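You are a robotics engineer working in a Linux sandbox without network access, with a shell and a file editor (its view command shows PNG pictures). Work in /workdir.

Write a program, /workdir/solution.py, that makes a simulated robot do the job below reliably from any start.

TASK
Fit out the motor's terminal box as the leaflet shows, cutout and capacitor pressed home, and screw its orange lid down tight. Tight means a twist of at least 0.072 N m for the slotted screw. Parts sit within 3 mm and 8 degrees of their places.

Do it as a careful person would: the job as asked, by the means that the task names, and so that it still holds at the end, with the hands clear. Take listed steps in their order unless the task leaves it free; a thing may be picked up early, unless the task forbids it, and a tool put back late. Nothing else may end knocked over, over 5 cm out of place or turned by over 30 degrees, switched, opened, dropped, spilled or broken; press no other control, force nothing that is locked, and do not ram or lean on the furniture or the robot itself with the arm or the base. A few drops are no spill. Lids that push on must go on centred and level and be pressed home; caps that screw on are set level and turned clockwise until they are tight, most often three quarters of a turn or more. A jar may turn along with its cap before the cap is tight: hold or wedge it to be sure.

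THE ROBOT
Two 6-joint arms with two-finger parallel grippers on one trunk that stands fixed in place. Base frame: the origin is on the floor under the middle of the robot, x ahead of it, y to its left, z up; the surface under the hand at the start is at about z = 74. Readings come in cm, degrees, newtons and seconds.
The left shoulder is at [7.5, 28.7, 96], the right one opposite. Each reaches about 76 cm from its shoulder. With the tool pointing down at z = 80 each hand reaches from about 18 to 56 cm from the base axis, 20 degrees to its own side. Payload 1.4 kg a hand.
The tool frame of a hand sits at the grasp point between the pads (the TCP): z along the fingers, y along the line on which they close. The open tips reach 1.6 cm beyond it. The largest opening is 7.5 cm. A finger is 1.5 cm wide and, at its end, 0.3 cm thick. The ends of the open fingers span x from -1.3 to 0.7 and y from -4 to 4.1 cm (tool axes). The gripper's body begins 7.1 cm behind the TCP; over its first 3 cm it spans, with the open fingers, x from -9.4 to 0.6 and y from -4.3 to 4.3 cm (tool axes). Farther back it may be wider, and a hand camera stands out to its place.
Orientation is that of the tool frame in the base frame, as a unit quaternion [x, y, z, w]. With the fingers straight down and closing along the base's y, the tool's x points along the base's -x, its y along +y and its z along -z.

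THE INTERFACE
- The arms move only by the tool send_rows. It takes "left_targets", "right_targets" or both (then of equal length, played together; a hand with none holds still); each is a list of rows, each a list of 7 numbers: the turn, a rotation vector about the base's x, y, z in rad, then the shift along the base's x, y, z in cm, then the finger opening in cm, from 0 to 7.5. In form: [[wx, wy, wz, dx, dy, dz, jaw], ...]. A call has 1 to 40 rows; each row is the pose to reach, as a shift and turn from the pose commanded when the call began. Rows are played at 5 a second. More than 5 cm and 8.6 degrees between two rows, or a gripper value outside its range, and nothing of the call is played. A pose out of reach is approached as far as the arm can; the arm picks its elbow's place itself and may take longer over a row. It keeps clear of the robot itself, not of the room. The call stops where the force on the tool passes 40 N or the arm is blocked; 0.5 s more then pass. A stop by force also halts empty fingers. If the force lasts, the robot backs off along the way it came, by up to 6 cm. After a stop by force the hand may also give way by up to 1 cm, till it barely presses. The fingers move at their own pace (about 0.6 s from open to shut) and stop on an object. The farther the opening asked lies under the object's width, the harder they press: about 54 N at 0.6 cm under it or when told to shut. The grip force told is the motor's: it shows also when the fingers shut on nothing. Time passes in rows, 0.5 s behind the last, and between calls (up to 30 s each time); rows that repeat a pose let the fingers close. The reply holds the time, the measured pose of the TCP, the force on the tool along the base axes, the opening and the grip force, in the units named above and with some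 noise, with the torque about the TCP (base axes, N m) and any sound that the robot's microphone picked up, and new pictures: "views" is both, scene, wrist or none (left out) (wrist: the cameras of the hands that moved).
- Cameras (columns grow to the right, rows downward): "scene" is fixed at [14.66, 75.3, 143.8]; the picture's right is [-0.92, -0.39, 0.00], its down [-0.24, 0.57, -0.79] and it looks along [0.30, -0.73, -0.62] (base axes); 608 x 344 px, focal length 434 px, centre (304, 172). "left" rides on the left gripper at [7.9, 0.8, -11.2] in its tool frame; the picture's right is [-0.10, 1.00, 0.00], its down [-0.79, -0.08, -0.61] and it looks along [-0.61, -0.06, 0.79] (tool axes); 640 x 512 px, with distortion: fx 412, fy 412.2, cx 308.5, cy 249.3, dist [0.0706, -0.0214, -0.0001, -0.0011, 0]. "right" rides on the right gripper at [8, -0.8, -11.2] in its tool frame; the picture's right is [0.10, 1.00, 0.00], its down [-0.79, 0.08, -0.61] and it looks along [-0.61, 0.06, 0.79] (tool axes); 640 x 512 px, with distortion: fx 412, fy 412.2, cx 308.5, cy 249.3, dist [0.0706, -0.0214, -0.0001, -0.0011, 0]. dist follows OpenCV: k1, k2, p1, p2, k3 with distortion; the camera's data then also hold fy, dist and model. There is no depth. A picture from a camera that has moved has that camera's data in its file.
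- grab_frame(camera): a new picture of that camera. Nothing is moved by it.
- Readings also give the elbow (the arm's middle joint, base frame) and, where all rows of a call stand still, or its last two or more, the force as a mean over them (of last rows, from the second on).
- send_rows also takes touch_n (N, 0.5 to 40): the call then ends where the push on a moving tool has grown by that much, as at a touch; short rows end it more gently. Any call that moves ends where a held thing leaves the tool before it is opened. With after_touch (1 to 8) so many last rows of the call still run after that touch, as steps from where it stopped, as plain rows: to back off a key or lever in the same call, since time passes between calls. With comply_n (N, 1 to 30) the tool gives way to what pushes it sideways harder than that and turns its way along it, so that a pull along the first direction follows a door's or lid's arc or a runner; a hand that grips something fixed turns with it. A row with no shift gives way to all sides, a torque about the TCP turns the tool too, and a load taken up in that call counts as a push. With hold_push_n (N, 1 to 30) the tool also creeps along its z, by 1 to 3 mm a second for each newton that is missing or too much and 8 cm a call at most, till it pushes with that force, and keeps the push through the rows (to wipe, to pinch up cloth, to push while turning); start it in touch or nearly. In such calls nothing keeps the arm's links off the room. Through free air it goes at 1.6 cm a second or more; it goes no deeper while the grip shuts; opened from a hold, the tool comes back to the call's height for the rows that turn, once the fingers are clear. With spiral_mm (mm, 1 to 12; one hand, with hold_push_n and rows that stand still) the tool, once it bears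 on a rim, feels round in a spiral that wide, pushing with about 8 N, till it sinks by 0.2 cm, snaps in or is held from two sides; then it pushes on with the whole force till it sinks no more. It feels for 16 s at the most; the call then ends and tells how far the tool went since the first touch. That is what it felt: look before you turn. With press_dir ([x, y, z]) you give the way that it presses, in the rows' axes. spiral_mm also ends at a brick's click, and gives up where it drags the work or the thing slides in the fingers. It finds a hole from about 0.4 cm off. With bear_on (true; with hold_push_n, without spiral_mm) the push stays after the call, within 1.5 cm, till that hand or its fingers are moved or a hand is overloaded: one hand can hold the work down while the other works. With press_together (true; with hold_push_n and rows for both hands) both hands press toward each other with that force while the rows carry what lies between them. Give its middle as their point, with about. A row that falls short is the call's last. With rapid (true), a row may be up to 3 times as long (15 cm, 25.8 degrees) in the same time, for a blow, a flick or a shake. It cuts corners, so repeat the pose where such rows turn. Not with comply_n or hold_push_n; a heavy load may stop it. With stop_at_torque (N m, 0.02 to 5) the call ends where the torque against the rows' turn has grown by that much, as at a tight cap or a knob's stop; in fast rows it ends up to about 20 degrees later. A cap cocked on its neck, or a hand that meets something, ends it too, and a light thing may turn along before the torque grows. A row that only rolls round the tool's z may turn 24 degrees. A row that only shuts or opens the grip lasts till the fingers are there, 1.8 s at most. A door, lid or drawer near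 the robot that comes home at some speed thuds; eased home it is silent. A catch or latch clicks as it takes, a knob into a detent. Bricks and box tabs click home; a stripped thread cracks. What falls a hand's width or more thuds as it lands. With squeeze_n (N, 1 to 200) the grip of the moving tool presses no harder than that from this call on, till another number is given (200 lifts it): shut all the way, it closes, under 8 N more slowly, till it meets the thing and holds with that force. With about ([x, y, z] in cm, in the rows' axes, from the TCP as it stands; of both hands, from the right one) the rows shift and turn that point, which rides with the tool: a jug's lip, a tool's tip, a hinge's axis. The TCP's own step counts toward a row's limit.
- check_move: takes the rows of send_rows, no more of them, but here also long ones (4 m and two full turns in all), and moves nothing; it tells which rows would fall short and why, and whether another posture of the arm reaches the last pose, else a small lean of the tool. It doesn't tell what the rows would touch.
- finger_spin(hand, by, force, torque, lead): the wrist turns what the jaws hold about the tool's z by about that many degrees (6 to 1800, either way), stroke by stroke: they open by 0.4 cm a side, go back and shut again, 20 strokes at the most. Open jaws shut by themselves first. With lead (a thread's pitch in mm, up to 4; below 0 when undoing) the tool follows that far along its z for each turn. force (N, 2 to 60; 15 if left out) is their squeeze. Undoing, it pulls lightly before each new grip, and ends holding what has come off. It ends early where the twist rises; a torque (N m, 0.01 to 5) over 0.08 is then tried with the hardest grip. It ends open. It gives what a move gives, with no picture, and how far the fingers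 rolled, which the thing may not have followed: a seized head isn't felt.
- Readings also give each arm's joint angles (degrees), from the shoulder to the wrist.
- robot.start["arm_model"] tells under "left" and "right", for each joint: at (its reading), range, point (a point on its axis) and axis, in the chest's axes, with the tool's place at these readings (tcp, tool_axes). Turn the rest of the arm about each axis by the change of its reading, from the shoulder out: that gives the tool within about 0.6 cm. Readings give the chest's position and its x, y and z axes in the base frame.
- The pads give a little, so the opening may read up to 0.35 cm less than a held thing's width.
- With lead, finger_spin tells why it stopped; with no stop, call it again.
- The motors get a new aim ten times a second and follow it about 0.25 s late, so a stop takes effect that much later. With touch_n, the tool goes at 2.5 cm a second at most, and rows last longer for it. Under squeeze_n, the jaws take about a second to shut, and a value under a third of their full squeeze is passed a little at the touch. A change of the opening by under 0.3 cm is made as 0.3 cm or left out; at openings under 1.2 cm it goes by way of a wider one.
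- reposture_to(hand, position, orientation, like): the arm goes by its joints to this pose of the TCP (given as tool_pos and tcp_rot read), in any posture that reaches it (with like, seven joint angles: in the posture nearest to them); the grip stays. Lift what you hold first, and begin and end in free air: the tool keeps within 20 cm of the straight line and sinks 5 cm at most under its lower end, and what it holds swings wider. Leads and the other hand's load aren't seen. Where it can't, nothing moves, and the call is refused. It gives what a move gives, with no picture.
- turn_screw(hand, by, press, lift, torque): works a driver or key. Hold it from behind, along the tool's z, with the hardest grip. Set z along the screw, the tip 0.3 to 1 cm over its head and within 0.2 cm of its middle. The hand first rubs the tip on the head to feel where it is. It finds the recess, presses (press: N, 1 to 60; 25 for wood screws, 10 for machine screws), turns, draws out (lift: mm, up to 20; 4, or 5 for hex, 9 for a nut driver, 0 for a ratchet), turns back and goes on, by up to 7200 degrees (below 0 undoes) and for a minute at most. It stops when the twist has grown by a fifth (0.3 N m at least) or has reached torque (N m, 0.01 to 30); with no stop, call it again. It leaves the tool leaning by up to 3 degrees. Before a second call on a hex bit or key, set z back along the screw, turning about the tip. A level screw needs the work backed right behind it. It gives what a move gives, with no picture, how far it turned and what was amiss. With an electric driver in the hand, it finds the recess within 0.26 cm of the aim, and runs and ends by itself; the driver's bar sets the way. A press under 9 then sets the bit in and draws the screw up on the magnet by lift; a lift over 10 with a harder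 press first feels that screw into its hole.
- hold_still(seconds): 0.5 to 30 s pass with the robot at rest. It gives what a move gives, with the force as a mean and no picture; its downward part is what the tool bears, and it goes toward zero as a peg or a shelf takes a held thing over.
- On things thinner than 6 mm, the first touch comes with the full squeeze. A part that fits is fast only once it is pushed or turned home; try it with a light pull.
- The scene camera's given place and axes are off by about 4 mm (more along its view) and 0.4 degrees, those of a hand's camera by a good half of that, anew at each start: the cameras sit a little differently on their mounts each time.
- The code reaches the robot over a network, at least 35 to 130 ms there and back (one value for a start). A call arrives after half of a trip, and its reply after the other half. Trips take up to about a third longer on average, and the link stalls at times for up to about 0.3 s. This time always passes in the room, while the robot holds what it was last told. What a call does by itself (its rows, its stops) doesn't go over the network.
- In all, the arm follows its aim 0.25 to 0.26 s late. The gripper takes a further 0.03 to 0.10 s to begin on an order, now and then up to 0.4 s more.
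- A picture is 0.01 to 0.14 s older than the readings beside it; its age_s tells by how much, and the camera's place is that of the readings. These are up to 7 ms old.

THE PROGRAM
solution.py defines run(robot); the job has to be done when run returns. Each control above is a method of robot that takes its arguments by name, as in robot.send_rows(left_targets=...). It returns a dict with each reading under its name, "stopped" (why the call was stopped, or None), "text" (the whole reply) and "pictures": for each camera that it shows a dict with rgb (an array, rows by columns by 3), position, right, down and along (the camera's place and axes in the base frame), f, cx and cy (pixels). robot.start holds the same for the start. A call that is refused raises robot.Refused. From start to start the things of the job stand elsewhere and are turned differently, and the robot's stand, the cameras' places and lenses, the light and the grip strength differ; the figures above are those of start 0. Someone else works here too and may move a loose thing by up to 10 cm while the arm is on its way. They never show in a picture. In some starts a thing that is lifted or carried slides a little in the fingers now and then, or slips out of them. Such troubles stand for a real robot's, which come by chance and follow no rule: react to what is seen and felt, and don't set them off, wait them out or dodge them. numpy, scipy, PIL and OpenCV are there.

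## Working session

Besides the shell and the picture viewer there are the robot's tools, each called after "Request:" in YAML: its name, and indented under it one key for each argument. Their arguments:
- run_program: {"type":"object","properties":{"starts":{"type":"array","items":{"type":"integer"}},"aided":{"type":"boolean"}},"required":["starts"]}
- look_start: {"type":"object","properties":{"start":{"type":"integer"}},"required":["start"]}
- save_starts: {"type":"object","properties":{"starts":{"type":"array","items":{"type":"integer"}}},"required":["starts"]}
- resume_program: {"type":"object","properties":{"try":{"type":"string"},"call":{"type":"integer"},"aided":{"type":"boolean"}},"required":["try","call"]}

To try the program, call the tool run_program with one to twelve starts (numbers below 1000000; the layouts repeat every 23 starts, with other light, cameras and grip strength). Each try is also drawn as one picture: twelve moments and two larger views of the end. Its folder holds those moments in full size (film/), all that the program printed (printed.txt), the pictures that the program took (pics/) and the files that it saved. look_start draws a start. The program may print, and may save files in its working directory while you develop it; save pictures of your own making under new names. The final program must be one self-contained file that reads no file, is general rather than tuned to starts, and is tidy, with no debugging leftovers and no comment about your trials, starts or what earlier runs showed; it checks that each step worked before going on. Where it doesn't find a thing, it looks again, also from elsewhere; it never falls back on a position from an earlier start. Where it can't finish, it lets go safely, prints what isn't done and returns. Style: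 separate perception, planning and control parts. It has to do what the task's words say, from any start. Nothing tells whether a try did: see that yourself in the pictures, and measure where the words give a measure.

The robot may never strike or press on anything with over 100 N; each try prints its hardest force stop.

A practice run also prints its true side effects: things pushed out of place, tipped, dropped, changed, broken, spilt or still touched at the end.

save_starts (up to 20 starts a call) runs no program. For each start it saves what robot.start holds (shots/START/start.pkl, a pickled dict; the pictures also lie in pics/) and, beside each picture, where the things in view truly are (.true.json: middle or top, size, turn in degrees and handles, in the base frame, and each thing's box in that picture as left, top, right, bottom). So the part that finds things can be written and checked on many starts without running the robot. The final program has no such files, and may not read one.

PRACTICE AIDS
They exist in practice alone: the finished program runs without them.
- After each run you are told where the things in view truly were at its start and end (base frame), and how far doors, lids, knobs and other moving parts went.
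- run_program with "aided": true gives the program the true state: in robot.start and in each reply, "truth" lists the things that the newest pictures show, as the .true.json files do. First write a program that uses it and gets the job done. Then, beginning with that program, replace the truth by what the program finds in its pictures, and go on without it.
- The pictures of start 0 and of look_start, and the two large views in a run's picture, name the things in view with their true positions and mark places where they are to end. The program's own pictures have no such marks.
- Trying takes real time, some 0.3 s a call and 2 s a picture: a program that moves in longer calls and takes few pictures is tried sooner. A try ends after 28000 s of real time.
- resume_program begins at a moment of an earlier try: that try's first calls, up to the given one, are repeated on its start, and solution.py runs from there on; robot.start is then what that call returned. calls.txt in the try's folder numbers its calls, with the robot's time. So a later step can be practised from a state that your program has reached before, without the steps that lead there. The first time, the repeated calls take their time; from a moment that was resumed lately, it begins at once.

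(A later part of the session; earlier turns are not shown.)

View /workdir/tmp/a.png

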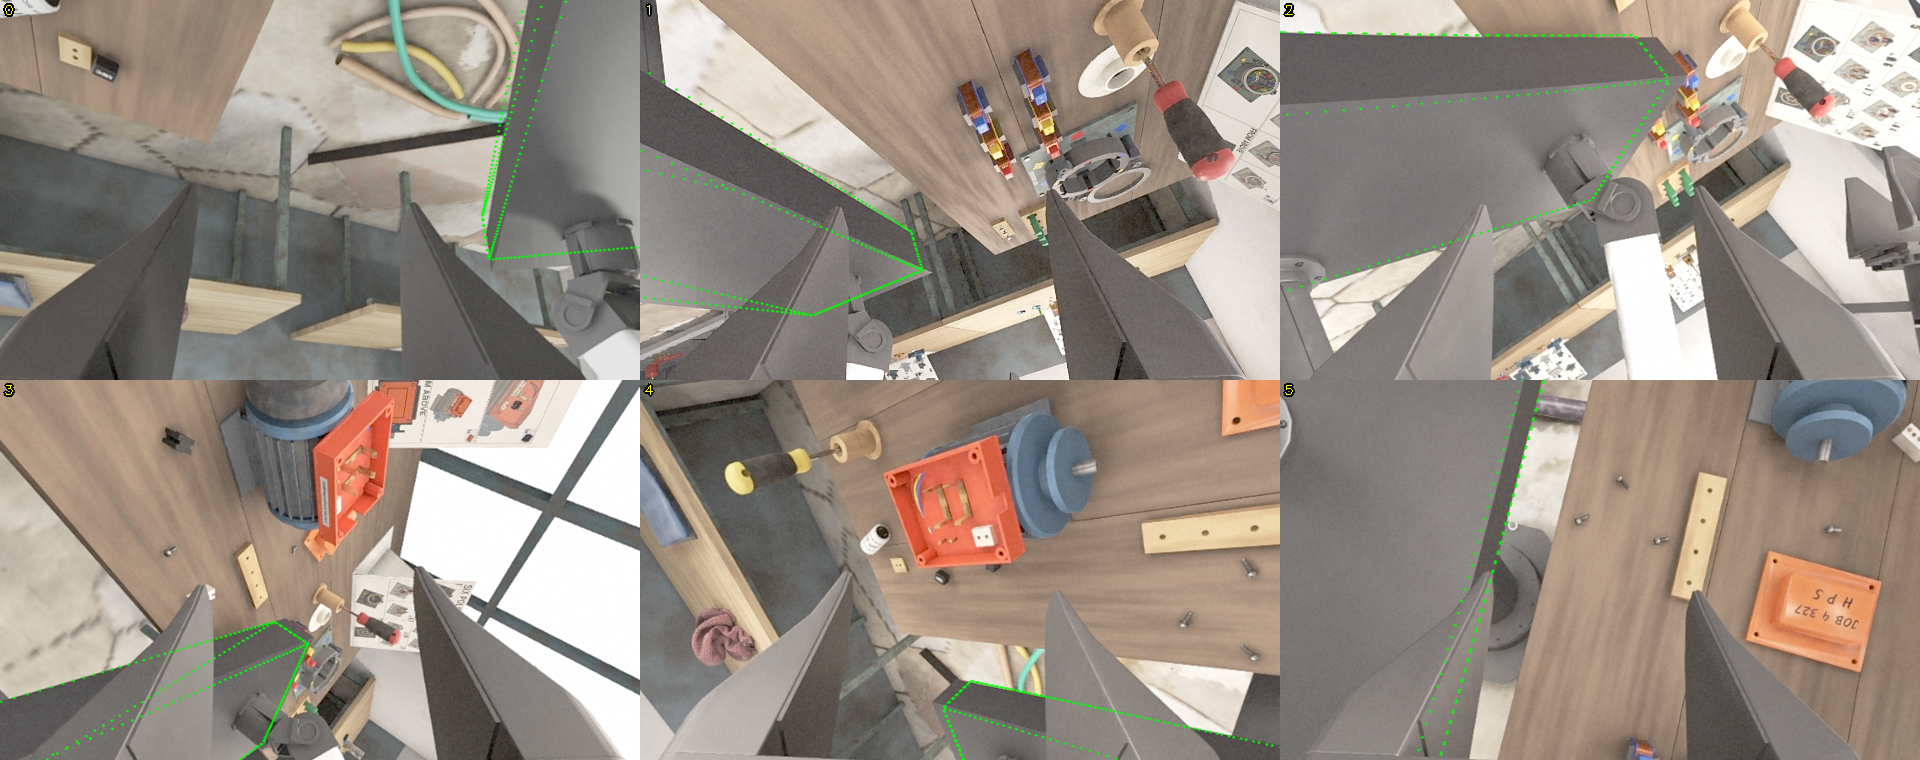

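```bash
cd /workdir; wc -l src/*.py dev/*.py; cat src/10_geometry.py src/20_shapes.py src/25_parts.py
```

```text
   192 src/10_geometry.py
   188 src/20_shapes.py
    86 src/25_parts.py
   225 src/30_vision.py
   119 src/35_finding.py
   325 src/37_bench.py
   541 src/40_planning.py
   159 src/50_control.py
   229 src/60_job.py
   345 src/70_fitting.py
    94 src/80_steps.py
    37 dev/akin.py
    11 dev/bias.py
    55 dev/boxba.py
    25 dev/boxobs.py
    21 dev/caldbg.py
    73 dev/edge.py
    34 dev/errfit.py
    20 dev/errfit2.py
    70 dev/ex.py
    47 dev/exp1.py
    24 dev/exp10.py
    15 dev/exp11.py
    61 dev/exp12.py
    28 dev/exp13.py
    27 dev/exp14.py
    17 dev/exp15.py
    12 dev/exp16.py
    11 dev/exp17.py
    12 dev/exp18.py
    11 dev/exp19.py
    45 dev/exp2.py
     7 dev/exp20.py
     7 dev/exp21.py
    16 dev/exp22.py
    15 dev/exp23.py
    17 dev/exp24.py
     8 dev/exp25.py
    11 dev/exp26.py
    33 dev/exp3.py
    31 dev/exp4.py
    23 dev/exp5.py
    25 dev/exp6.py
    23 dev/exp7.py
    24 dev/exp8.py
    23 dev/exp9.py
    17 dev/findtest.py
    70 dev/fingerfit.py
    40 dev/fitbox.py
    27 dev/fric.py
    15 dev/hard.py
    15 dev/hard2.py
    62 dev/harness.py
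    40 dev/kin.py
    12 dev/leaf.py
    10 dev/leaf2.py
    15 dev/lib.py
    48 dev/lidba.py
    76 dev/measure.py
    15 dev/mounts.py
    47 dev/partba.py
    19 dev/plantest.py
    20 dev/plat.py
     8 dev/refresh.py
    13 dev/run1.py
    16 dev/s6.py
    51 dev/sag.py
    19 dev/sag2.py
    23 dev/sag3.py
    12 dev/showmap.py
    11 dev/sv.py
    41 dev/tracer.py
    30 dev/vis0.py
    18 dev/why.py
    17 dev/why2.py
  4229 total
import collections
import contextlib
import copy
import functools
import itertools

import cv2
import numpy as np
from scipy import ndimage
from scipy.optimize import least_squares, linear_sum_assignment
from scipy.spatial import ConvexHull
from scipy.spatial.transform import Rotation

# ======================================================================================
# Geometry. Lengths are in cm; poses are 4 x 4 matrices.
# ======================================================================================

HANDS = ("left", "right")
DOWN = np.diag([-1.0, 1.0, -1.0])
X, Y, Z = np.eye(3)
TABLE_Z = 74.0


def axis_turn(axis, angle):
    """Rotation matrices about a coordinate axis, for an angle or an array of them (rad)."""
    angle = np.asarray(angle, float)
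    out = np.zeros(angle.shape + (3, 3))
    i, j = (axis + 1) % 3, (axis + 2) % 3
    out[..., axis, axis] = 1
    out[..., i, i] = out[..., j, j] = np.cos(angle)
    out[..., j, i] = np.sin(angle)
    out[..., i, j] = -np.sin(angle)
    return out


def rx(degrees):
    return axis_turn(0, np.radians(degrees))


def ry(degrees):
    return axis_turn(1, np.radians(degrees))


def rz(degrees):
    return axis_turn(2, np.radians(degrees))


def exp_rot(vector):
    return cv2.Rodrigues(np.asarray(vector, float))[0]


def log_rot(matrix):
    return Rotation.from_matrix(matrix).as_rotvec()


def frame(rot=np.eye(3), pos=(0, 0, 0)):
    rot, pos = np.asarray(rot, float), np.asarray(pos, float)
    out = np.zeros(np.broadcast_shapes(rot.shape[:-2], pos.shape[:-1]) + (4, 4))
    out[..., :3, :3] = rot
    out[..., :3, 3] = pos
    out[..., 3, 3] = 1
    return out


def shift(x=0.0, y=0.0, z=0.0):
    return frame(pos=(x, y, z))


def inverse(pose):
    rot = np.swapaxes(pose[..., :3, :3], -1, -2)
    return frame(rot, -(rot @ pose[..., :3, 3:])[..., 0])


def apply(pose, points):
    return np.asarray(points, float) @ np.swapaxes(pose[..., :3, :3], -1, -2) + pose[..., None, :3, 3]


def twist(pose):
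    """A pose as six numbers: its rotation vector, then its position."""
    return np.r_[log_rot(pose[:3, :3]), pose[:3, 3]]


def from_twist(values):
    return frame(exp_rot(values[:3]), values[3:6])


def angle_between(pose_a, pose_b):
    cosine = (np.sum(pose_a[..., :3, :3] * pose_b[..., :3, :3], axis=(-1, -2)) - 1) / 2
    return np.degrees(np.arccos(np.clip(cosine, -1, 1)))


def heading(vector):
    return np.degrees(np.arctan2(vector[1], vector[0]))


def wrap(degrees, period=360.0):
    return (degrees + period / 2) % period - period / 2


def unit(vector):
    return vector / (np.linalg.norm(vector, axis=-1, keepdims=True) + 1e-12)


def first(items):
    return items[0]


def nearest_rotation(matrix):
    u, _, vt = np.linalg.svd(matrix)
    return u @ vt


# ======================================================================================
# Kinematics of an arm. Joints: base turn, shoulder, elbow, wrist pitch, wrist yaw, roll.
# ======================================================================================

ARM_BASE = {"left": np.array([6.0, 30.0, 96.0]), "right": np.array([6.0, -30.0, 96.0])}
SHOULDER_OUT, UPPER_ARM, WRIST_LINK = 2.0, 26.4, 7.41
FOREARM = np.array([-6.0, 0.0, 24.5])
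WRIST_TO_TCP = np.array([4.4, 0.0, 16.62])
JOINT_LOW = np.radians([-145.0, -80.0, 20.0, -88.0, -88.0, -118.0])
JOINT_HIGH = np.radians([145.0, 118.0, 175.0, 88.0, 88.0, 118.0])
JOINT_STIFFNESS = np.array([80.0, 80.0, 80.0, 10.0, 10.0, 10.0])
LINK_WEIGHTS, UNSEEN_GIVE = (14.0, 10.0, 8.5, 8.0), 0.065


class Arm:
    """An arm's model: the readings' own, or one corrected by a shift of the base and offsets of the joints."""

    def __init__(self, name, base_shift=np.zeros(3), offsets=np.zeros(6)):
        self.name, self.base, self.offsets = name, ARM_BASE[name] + base_shift, offsets

    def chain(self, q):
        """The tool's pose, the joints' axes and a point on each, for one or many postures."""
        q = np.asarray(q, float)
        base = axis_turn(2, q[..., 0])
        shoulder = self.base + base[..., :, 0] * SHOULDER_OUT
        elbow = shoulder + (base @ axis_turn(1, q[..., 1]))[..., :, 2] * UPPER_ARM
        pitch_joint = elbow + base @ axis_turn(1, q[..., 1] + q[..., 2]) @ FOREARM
        pitched = base @ axis_turn(1, q[..., 1] + q[..., 2] + q[..., 3] - np.pi)
        wrist = pitch_joint - pitched[..., :, 2] * WRIST_LINK
        yawed = pitched @ axis_turn(0, q[..., 4])
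        rot = yawed @ axis_turn(2, q[..., 5]) @ DOWN
        side = base[..., :, 1]
        axes = np.stack([base[..., :, 2], side, side, side, pitched[..., :, 0], yawed[..., :, 2]], -2)
        points = np.stack([self.base + 0 * wrist, shoulder, elbow, pitch_joint, wrist, wrist], -2)
        return frame(rot, wrist + rot @ WRIST_TO_TCP), axes, points

    def forward(self, q):
        return self.chain(q)[0]

    def jacobian(self, q):
        """Rows: the tool's turn (rad), then the TCP's shift (cm), for each joint."""
        tool, axes, points = self.chain(q)
        return np.vstack([axes.T, np.cross(axes, tool[:3, 3] - points).T])

    def give(self, q, point, newtons):
        """How far the joints give when a point of the tool pushes down with this force."""
        _, axes, points = self.chain(q)
        return -newtons * np.cross(axes, point - points)[..., 2] / 100 / JOINT_STIFFNESS

    def error(self, q):
        """The true joint angles less those read: the offsets, and the links' sag under their own weight."""
        tool, _, points = self.chain(q)
        centres = [*(points[1:4] + points[2:5]) / 2, apply(tool, [(-3.5, 0, -11)])[0]]
        sags = [self.give(q, c, w) * (np.arange(6) < n) for c, w, n in zip(centres, LINK_WEIGHTS, (2, 3, 4, 6))]
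        return self.offsets + UNSEEN_GIVE * sum(sags)

    def solve(self, tool):
        """Elbow-up joint angles for one or many tool poses; the elbow is straight where out of reach."""
        rot = tool[..., :3, :3]
        wrist = tool[..., :3, 3] - rot @ WRIST_TO_TCP - self.base
        turn = np.arctan2(wrist[..., 1], wrist[..., 0])
        local = axis_turn(2, -turn) @ rot @ DOWN
        pitch = np.arctan2(local[..., 0, 2], local[..., 2, 2])
        out = np.hypot(wrist[..., 0], wrist[..., 1]) - SHOULDER_OUT + WRIST_LINK * np.sin(pitch)
        up = wrist[..., 2] + WRIST_LINK * np.cos(pitch)
        fore = np.linalg.norm(FOREARM)
        bend = np.arccos(np.clip((out**2 + up**2 - UPPER_ARM**2 - fore**2) / (2 * UPPER_ARM * fore), -1, 1))
        shoulder = np.arctan2(out, up) - np.arctan2(fore * np.sin(bend), UPPER_ARM + fore * np.cos(bend))
        elbow = bend + np.arctan2(-FOREARM[0], FOREARM[2])
        yaw = -np.arcsin(np.clip(local[..., 1, 2], -1, 1))
        roll = np.arctan2(local[..., 1, 0], local[..., 1, 1])
        return np.stack([turn, shoulder, elbow, pitch + np.pi - shoulder - elbow, yaw, roll], -1)

    def limits(self):
        return JOINT_LOW + np.maximum(self.offsets, 0), JOINT_HIGH + np.minimum(self.offsets, 0)

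    def room(self, q):
        """Degrees left to the nearest joint limit; negative where the posture is impossible."""
        low, high = self.limits()
        return np.degrees(np.minimum(q - low, high - q).min(-1))


# ======================================================================================
# Shapes of the things, as unions of convex solids with some sharp inner edges.
# ======================================================================================


def cuboid(x0, x1, y0, y1, z0, z1):
    return np.array([(x, y, z) for x in (x0, x1) for y in (y0, y1) for z in (z0, z1)], float)


def rod(axis, centre, *sections, sides=24):
    """A body of revolution about a coordinate axis; each section is (place along it, radius)."""
    angle = np.arange(sides) * 2 * np.pi / sides
    rings = [np.c_[np.full(sides, at), r * np.cos(angle), r * np.sin(angle)] for at, r in sections]
    return np.roll(np.vstack(rings), axis, axis=1) + centre


def line(a, b, spacing=0.35):
    """Samples of a straight edge; each row is a point and the edge's direction."""
    a, b = np.array(a, float), np.array(b, float)
    count = max(2, int(np.linalg.norm(b - a) / spacing))
    along = (np.arange(count)[:, None] + 0.5) / count
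    return np.c_[a + along * (b - a), np.tile(unit(b - a), (count, 1))]


def outline(corners, spacing=0.35):
    return np.vstack([line(a, b, spacing) for a, b in zip(corners, np.roll(corners, -1, 0))])


def rectangle(x, y, z, half_x, half_y, spacing=0.35):
    signs = np.array([(-1, -1, 0), (1, -1, 0), (1, 1, 0), (-1, 1, 0)])
    return outline(signs * (half_x, half_y, 0) + (x, y, z), spacing)


def cuboid_edges(half_x, half_y, z0, z1, spacing=0.2):
    posts = [line((i * half_x, j * half_y, z0), (i * half_x, j * half_y, z1), spacing) for i, j in CORNERS]
    return np.vstack(posts + [rectangle(0, 0, z, half_x, half_y, spacing) for z in (z0, z1)])


def circle(x, y, z, radius, count=10):
    angle = np.arange(count) * 2 * np.pi / count
    cos, sin = np.cos(angle), np.sin(angle)
    return np.c_[x + radius * cos, y + radius * sin, np.full(count, z), -sin, cos, 0 * cos]


class Shape:
    def __init__(self, solids, edges=(), spacing=0.15):
        self.solids = [np.asarray(s, float) for s in solids]
        self.faces = [np.unique(ConvexHull(s).equations.round(6), axis=0) for s in self.solids]
        self.edges = np.vstack(edges) if len(edges) else np.zeros((0, 6))
        self.points = np.vstack(self.solids)
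        self.spacing = spacing

    def hides(self, points, eye, skin=0.03):
        """Which points (own frame) lie inside or behind this shape, seen from the eye."""
        ray = eye - points
        length = np.linalg.norm(ray, axis=1)
        ray = ray / length[:, None]
        hidden = np.zeros(len(points), bool)
        for faces in self.faces:
            slope = ray @ faces[:, :3].T
            reach = -(points @ faces[:, :3].T + faces[:, 3] + skin) / np.where(slope == 0, 1e-12, slope)
            enter = np.where(slope < 0, reach, 0).max(1)
            hidden |= np.maximum(enter, 0) < np.minimum(np.where(slope >= 0, reach, np.inf).min(1), length)
        return hidden


CORNERS = ((-1, -1), (-1, 1), (1, -1), (1, 1))

# The box's frame: origin in the middle of the rim, y along the motor's shaft towards the fan, z up.
BOX_X, BOX_Y, BOX_WALL, BOX_HEIGHT, BOX_FLOOR = 5.2, 6.4, 0.3, 2.5, -2.2
RIM_Z = TABLE_Z + 14.6
HOLES = np.array([(4.3 * i, 5.5 * j, 0.0) for i, j in CORNERS])
NOTCH_HALF, NOTCH_DEPTH = 0.75, 1.6
SOCKET = np.array([-3.0, -2.7, -1.5])
PEGS = np.array([-3.0, 2.2, BOX_FLOOR])
CLIPS = np.array([0.8, 0.0, -1.9])


def box_shape():
    a, b, wall, low = BOX_X, BOX_Y, BOX_WALL, -BOX_HEIGHT
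    solids = [
        cuboid(-a, a, -b, b, low, BOX_FLOOR),
        cuboid(-a, wall - a, -b, b, low, 0),
        cuboid(a - wall, a, -b, b, low, 0),
        cuboid(-a, a, b - wall, b, low, 0),
        cuboid(-a, -NOTCH_HALF, -b, wall - b, low, 0),
        cuboid(NOTCH_HALF, a, -b, wall - b, low, 0),
        cuboid(-a, a, -b, wall - b, low, -NOTCH_DEPTH),
    ]
    edges = [line((-a, b, 0), (a, b, 0)), line((-3.8, b - wall, 0), (3.8, b - wall, 0))]
    edges += [rectangle(*SOCKET, 0.9, 1.1, 0.15)]
    edges += [outline(np.array([(-a, -3.5, -2), (-a, 3.5, -2), (-a, 3.5, -1), (-a, -3.5, -1)]), 0.4)]
    for s in (-1, 1):
        edges += [line((s * a, -b, 0), (s * a, b, 0)), line((s * (a - wall), -5, 0), (s * (a - wall), 5, 0))]
        edges += [line((s * 1.2, -b, 0), (s * a, -b, 0)), line((s * 1.2, wall - b, 0), (s * 3.8, wall - b, 0))]
        edges += [circle(SOCKET[0], SOCKET[1] + s * 0.5, SOCKET[2], 0.18, 10)]
        for side in (1.0, 1.8):
            edges += [line((CLIPS[0] - 1, s * side, CLIPS[2]), (CLIPS[0] + 1, s * side, CLIPS[2]))]
    for x, y, _ in HOLES:
        edges += [circle(x, y, -0.03, 0.6, 14), circle(x, y, -0.03, 0.25)]
    return Shape(solids, edges, 0.4)


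MOTOR_FOOT = cuboid(-6.5, 6.5, -5.5, 5.5, -14.6, -13.8)


def motor_shape():
    barrel = rod(1, (0, 0, -8.3), (-9.6, 3.6), (-7, 5.7), (7, 5.7), (10, 5.0), sides=16)
    shaft = rod(1, (0, 0, -8.3), (-11.8, 0.8), (-9, 0.8), sides=8)
    return Shape([barrel, shaft, cuboid(-BOX_X, BOX_X, -BOX_Y, BOX_Y, -4, 0), MOTOR_FOOT])


BOX, MOTOR = box_shape(), motor_shape()
WALLS = Shape([cuboid(-BOX_X, BOX_X, -BOX_Y, BOX_Y, -BOX_HEIGHT, 0)], [], 0.1)
PLATFORM = Shape([cuboid(-8, 17, -42, 42, 85.5, 89.5)])

# A finger in the tool's frame: z, then the x of its two edges and its thickness at that z.
FINGER = np.array([(1.5, -0.52, 0.57, 0.25), (0.1, -1.85, 0.6, 0.49), (-1.3, -3.06, 0.6, 0.75), (-5.0, -5.7, 0.6, 2.3)])
FINGER_ROOT = np.array([FINGER[-1], (-7.1, -9.2, 0.7, 2.7)])
TIP_Z, FULL_OPENING = FINGER[0, 0], 7.5
CAMERA_MOUNT = {
    "left": frame(exp_rot(np.radians([-28.45, -31.37, 91.75])), (7.96, 0.81, -11.21)),
    "right": frame(exp_rot(np.radians([-30.59, -27.74, 81.07])), (7.96, -0.81, -11.21)),
}


def finger_shape(opening, sections=FINGER):
    def corners(side, z, back, front, thickness):
        return [(x, side * (opening / 2 + y), z) for x in (back, front) for y in (max(0, -0.03 * z), thickness)]

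    pairs = list(zip(sections[:-1], sections[1:]))
    return Shape([corners(side, *a) + corners(side, *b) for side in (-1, 1) for a, b in pairs], spacing=0.12)


def brick(half_x, half_y, half_z, radius):
    """A cuboid with rounded edges, and the lines along the middles of these."""
    fan = unit(np.array([step for step in np.ndindex(2, 2, 2) if any(step)], float))
    corner = np.array([half_x, half_y, half_z]) - radius + radius * fan
    x, y, z = corner[-1] + 0.13 * radius
    return np.vstack([corner * signs for signs in cuboid(-1, 1, -1, 1, -1, 1)]), cuboid_edges(x, y, -z, z, 0.13)


def block_shape():
    body, edges = brick(0.81, 1.907, 0.75, 0.03)
    holes = [circle(0, y, 0.75, 0.24, 8) for y in (-0.8, 0.8)]
    return Shape([body], [edges] + holes + [circle(0, y, 0.815, 0.275, 8) for y in (-1.5, 0, 1.5)], 0.12)


def cutout_shape():
    pins = [rod(2, (0, y, 0), (-1.25, 0.11), (-1.21, 0.145), (-0.65, 0.145), sides=12) for y in (-0.5, 0.5)]
    body, edges = brick(0.775, 0.993, 0.65, 0.07)
    return Shape([body] + pins, [edges], 0.1)


def grommet_shape():
    flanges = [cuboid(-1.05, 1.05, s * 0.2, s * 0.7, -0.94, 0.94) for s in (-1, 1)]
    core = [cuboid(-0.71, 0.71, -0.2, 0.2, -0.64, 0.94), rod(1, (0, 0, 0.15), (-0.8, 0.5), (0.8, 0.5))]
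    half = np.array([(1.05, -0.7), (1.05, -0.2), (0.71, -0.2), (0.71, 0.2), (1.05, 0.2), (1.05, 0.7)])
    return Shape(flanges + core, [outline(np.c_[np.vstack([half, -half]), np.full(12, 0.94)], 0.1)], 0.1)


def capacitor_shape():
    body = rod(1, (0, 0, 0), (-2.91, 1.28), (-2.65, 1.53), (2.66, 1.53), (2.91, 1.31), sides=48)
    return Shape([body], [circle(0, 0, -2.92, 1.245, 48)[:, [0, 2, 1, 3, 5, 4]]], 0.12)


LID_PLATE, LID_TOP, LID_LIP, HOOD_X, HOOD_Y = 0.4, 3.06, 0.4, 2.86, 4.575


def lid_shape():
    hood = np.maximum(brick(HOOD_X, HOOD_Y, LID_TOP, 0.45)[0], (-9, -9, 0))
    edges = [circle(x, y, LID_PLATE, 0.283, 16) for x, y, _ in HOLES]
    edges += [line((-2.4, y, LID_PLATE), (2.4, y, LID_PLATE)) for y in (-HOOD_Y, HOOD_Y)]
    return Shape([cuboid(-5.215, 5.215, -6.415, 6.415, 0, LID_PLATE), hood], edges, 0.3)


HEAD_RADIUS, HEAD_HEIGHT, SHANK_RADIUS, SHANK_LENGTH = 0.46, 0.33, 0.25, 1.46


def screw_shape():
    head = rod(2, (0, 0, 0), (0, HEAD_RADIUS), (HEAD_HEIGHT - 0.05, HEAD_RADIUS), (HEAD_HEIGHT, HEAD_RADIUS - 0.05))
    shank = rod(2, (0, 0, 0), (-SHANK_LENGTH, 0.19), (0.07 - SHANK_LENGTH, SHANK_RADIUS), (0, SHANK_RADIUS))
    return Shape([head, shank], [], 0.07)


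HEAD = Shape(screw_shape().solids[:1], [], 0.06)


# ======================================================================================
# The parts: how they rest, how they are held and where they belong in the box's frame.
# ======================================================================================

FLAT_RESTS = [np.eye(3), ry(90), rx(90), rx(180)]


class Part:
    """A hold is (closing axis, width, points of the part that may lie between the pads); a mark is
    (point, normal, colour); areas bound the part's size in a picture, in square cm."""

    def __init__(self, name, shape, areas, marks, rests, holds, pads, seat, turns=(0, 180), feet=0.0):
        self.name, self.shape, self.areas, self.marks, self.holds, self.pads = name, shape, areas, marks, holds, pads
        self.rests = [frame(r, (0, 0, TABLE_Z + feet - (shape.points @ r[2]).min())) for r in rests]
        self.seats = [frame(rz(turn), seat) for turn in turns]
        self.low, self.high = shape.points.min(0), shape.points.max(0)
        self.radius = np.linalg.norm(self.high - self.low) / 2

    def resting(self, rest, place, yaw):
        return frame(rz(yaw), (place[0], place[1], 0)) @ self.rests[rest]

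    def yaw_range(self, rest):
        """After how many degrees about the vertical the resting part looks the same."""
        return 180 if len(self.seats) > 1 and abs(self.rests[rest][2, 2]) > 0.9 else 360


def face_marks(half, top, others, places):
    """Marks on the six faces of a brick; those along its y have several."""
    marks = [(side * half[1] * Y, side * Y, others) for side in (-1, 1)]
    for normal, colour in ((Z, top), (-Z, others), (X, others), (-X, others)):
        marks += [(normal * half + y * Y, normal, colour) for y in places]
    return marks


def capacitor_marks():
    marks = [(1.5 * ry(turn) @ Z + y * Y, ry(turn) @ Z, "white") for turn in (-60, 0, 60) for y in (-2, 2)]
    for side, colour in ((-1, "black"), (1, "white")):
        marks += [((x, 2.9 * side, z), side * Y, colour) for x in (-0.15, 0.15) for z in (-0.6, -0.3, 0)]
    return marks


SMALL_PADS = [(-0.15, 0.75), (0.0, 1.05), (0.1, 1.3)]
BLOCK = Part("terminal block", block_shape(), (3, 14), face_marks((0.8, 1.9, 0.75), "brass", "white", (-1.5, 0, 1.5)),
             FLAT_RESTS, [(Y, 3.8, [(0, 0, 0)]), (X, 1.6, [(0, 0, 0)]), (Z, 1.5, [(0, 0, 0)])],
             SMALL_PADS, PEGS + (0, 0, 0.75))
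CUTOUT = Part("thermal cutout", cutout_shape(), (1.6, 8), face_marks((0.8, 1.0, 0.65), "white", "black", (-0.4, 0, 0.4)),
              FLAT_RESTS, [(Y, 2.0, [(0, 0, 0.1)]), (X, 1.6, [(0, 0, 0.1)])],
              SMALL_PADS, SOCKET + (0, 0, 0.65))
CAPACITOR = Part("capacitor", capacitor_shape(), (7, 30), capacitor_marks(),
                 [np.eye(3)], [(ry(roll) @ X, 2.9, [(0, 0, 0)]) for roll in (0, -12, 12, -24, 24, -36, 36)],
                 [(-0.25, 0.85), (-0.2, 1.05)], CLIPS + (0, 0.24, 1.48), turns=(0,), feet=-0.08)
GROMMET = Part("grommet", grommet_shape(), (1.6, 8), face_marks((0.71, 0.7, 0.94), "black", "black", (-0.3, 0, 0.3)),
               FLAT_RESTS, [(Y, 1.4, [(0, 0, 0.1)]), (X, 2.1, [(0, 0, 0.1)])],
               SMALL_PADS, (0, BOX_WALL / 2 - BOX_Y, -0.96))
LID = Part("lid", lid_shape(), (35, 260), [],
           [np.eye(3)], [(X, 2 * HOOD_X, [(0, y, 1.9) for y in (0, -1.5, 1.5)])],
           [(-0.3, 0.5), (0.0, 1.0)], (0, 0, 0), feet=LID_LIP)
SCREW = Part("screw", screw_shape(), (0.25, 2.2), [],
             [ry(81)], [(Y, 2 * HEAD_RADIUS, [(0, 0, HEAD_HEIGHT / 2)])],
             [(-0.1, 1.25), (0.15, 1.25)], (0, 0, 0), turns=range(0, 360, 10))
FITTINGS = (BLOCK, CUTOUT, CAPACITOR, GROMMET)
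PARTS = FITTINGS + (LID, SCREW)
CLOSED_BOX = Shape(LID.shape.solids + WALLS.solids, [LID.shape.edges, rectangle(0, 0, 0.0, 5.215, 6.415, 0.3)], 0.3)


class Seating:
    """How a part goes in. By heights above its seat: where a miss is stopped, below which it is surely in, from
    where it is lowered, and down to where the fingers have room. Then the push that it gets while held (N),
    whether it has to snap home, and how exactly it has to be set along the box's y, where nothing guides it."""

    def __init__(self, ledges, inside, above, release=0.0, push=3.0, snaps=False, slack=np.inf):
        self.ledges, self.inside, self.above, self.release = ledges, inside, above, release
        self.push, self.snaps, self.slack = push, snaps, slack


SEATINGS = {
    BLOCK: Seating((1.1,), 0.5, 3.2, push=6),
    CUTOUT: Seating((0.6,), 0.33, 3.1, push=18, snaps=True),
    CAPACITOR: Seating((1.6,), 1.2, 3.0, release=0.8, snaps=True, slack=0.1),
    GROMMET: Seating((1.9, 1.6), 1.25, 3.0, push=9),
    LID: Seating((LID_LIP,), 0.2, 3.0, slack=0.06),
    SCREW: Seating((SHANK_LENGTH, SHANK_LENGTH - LID_PLATE), 0.95, 3.0, release=0.9, push=0),
}
SCREW_STANDS, SCREW_SEATED, THREAD_PITCH = 0.62, 0.05, 0.08
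```

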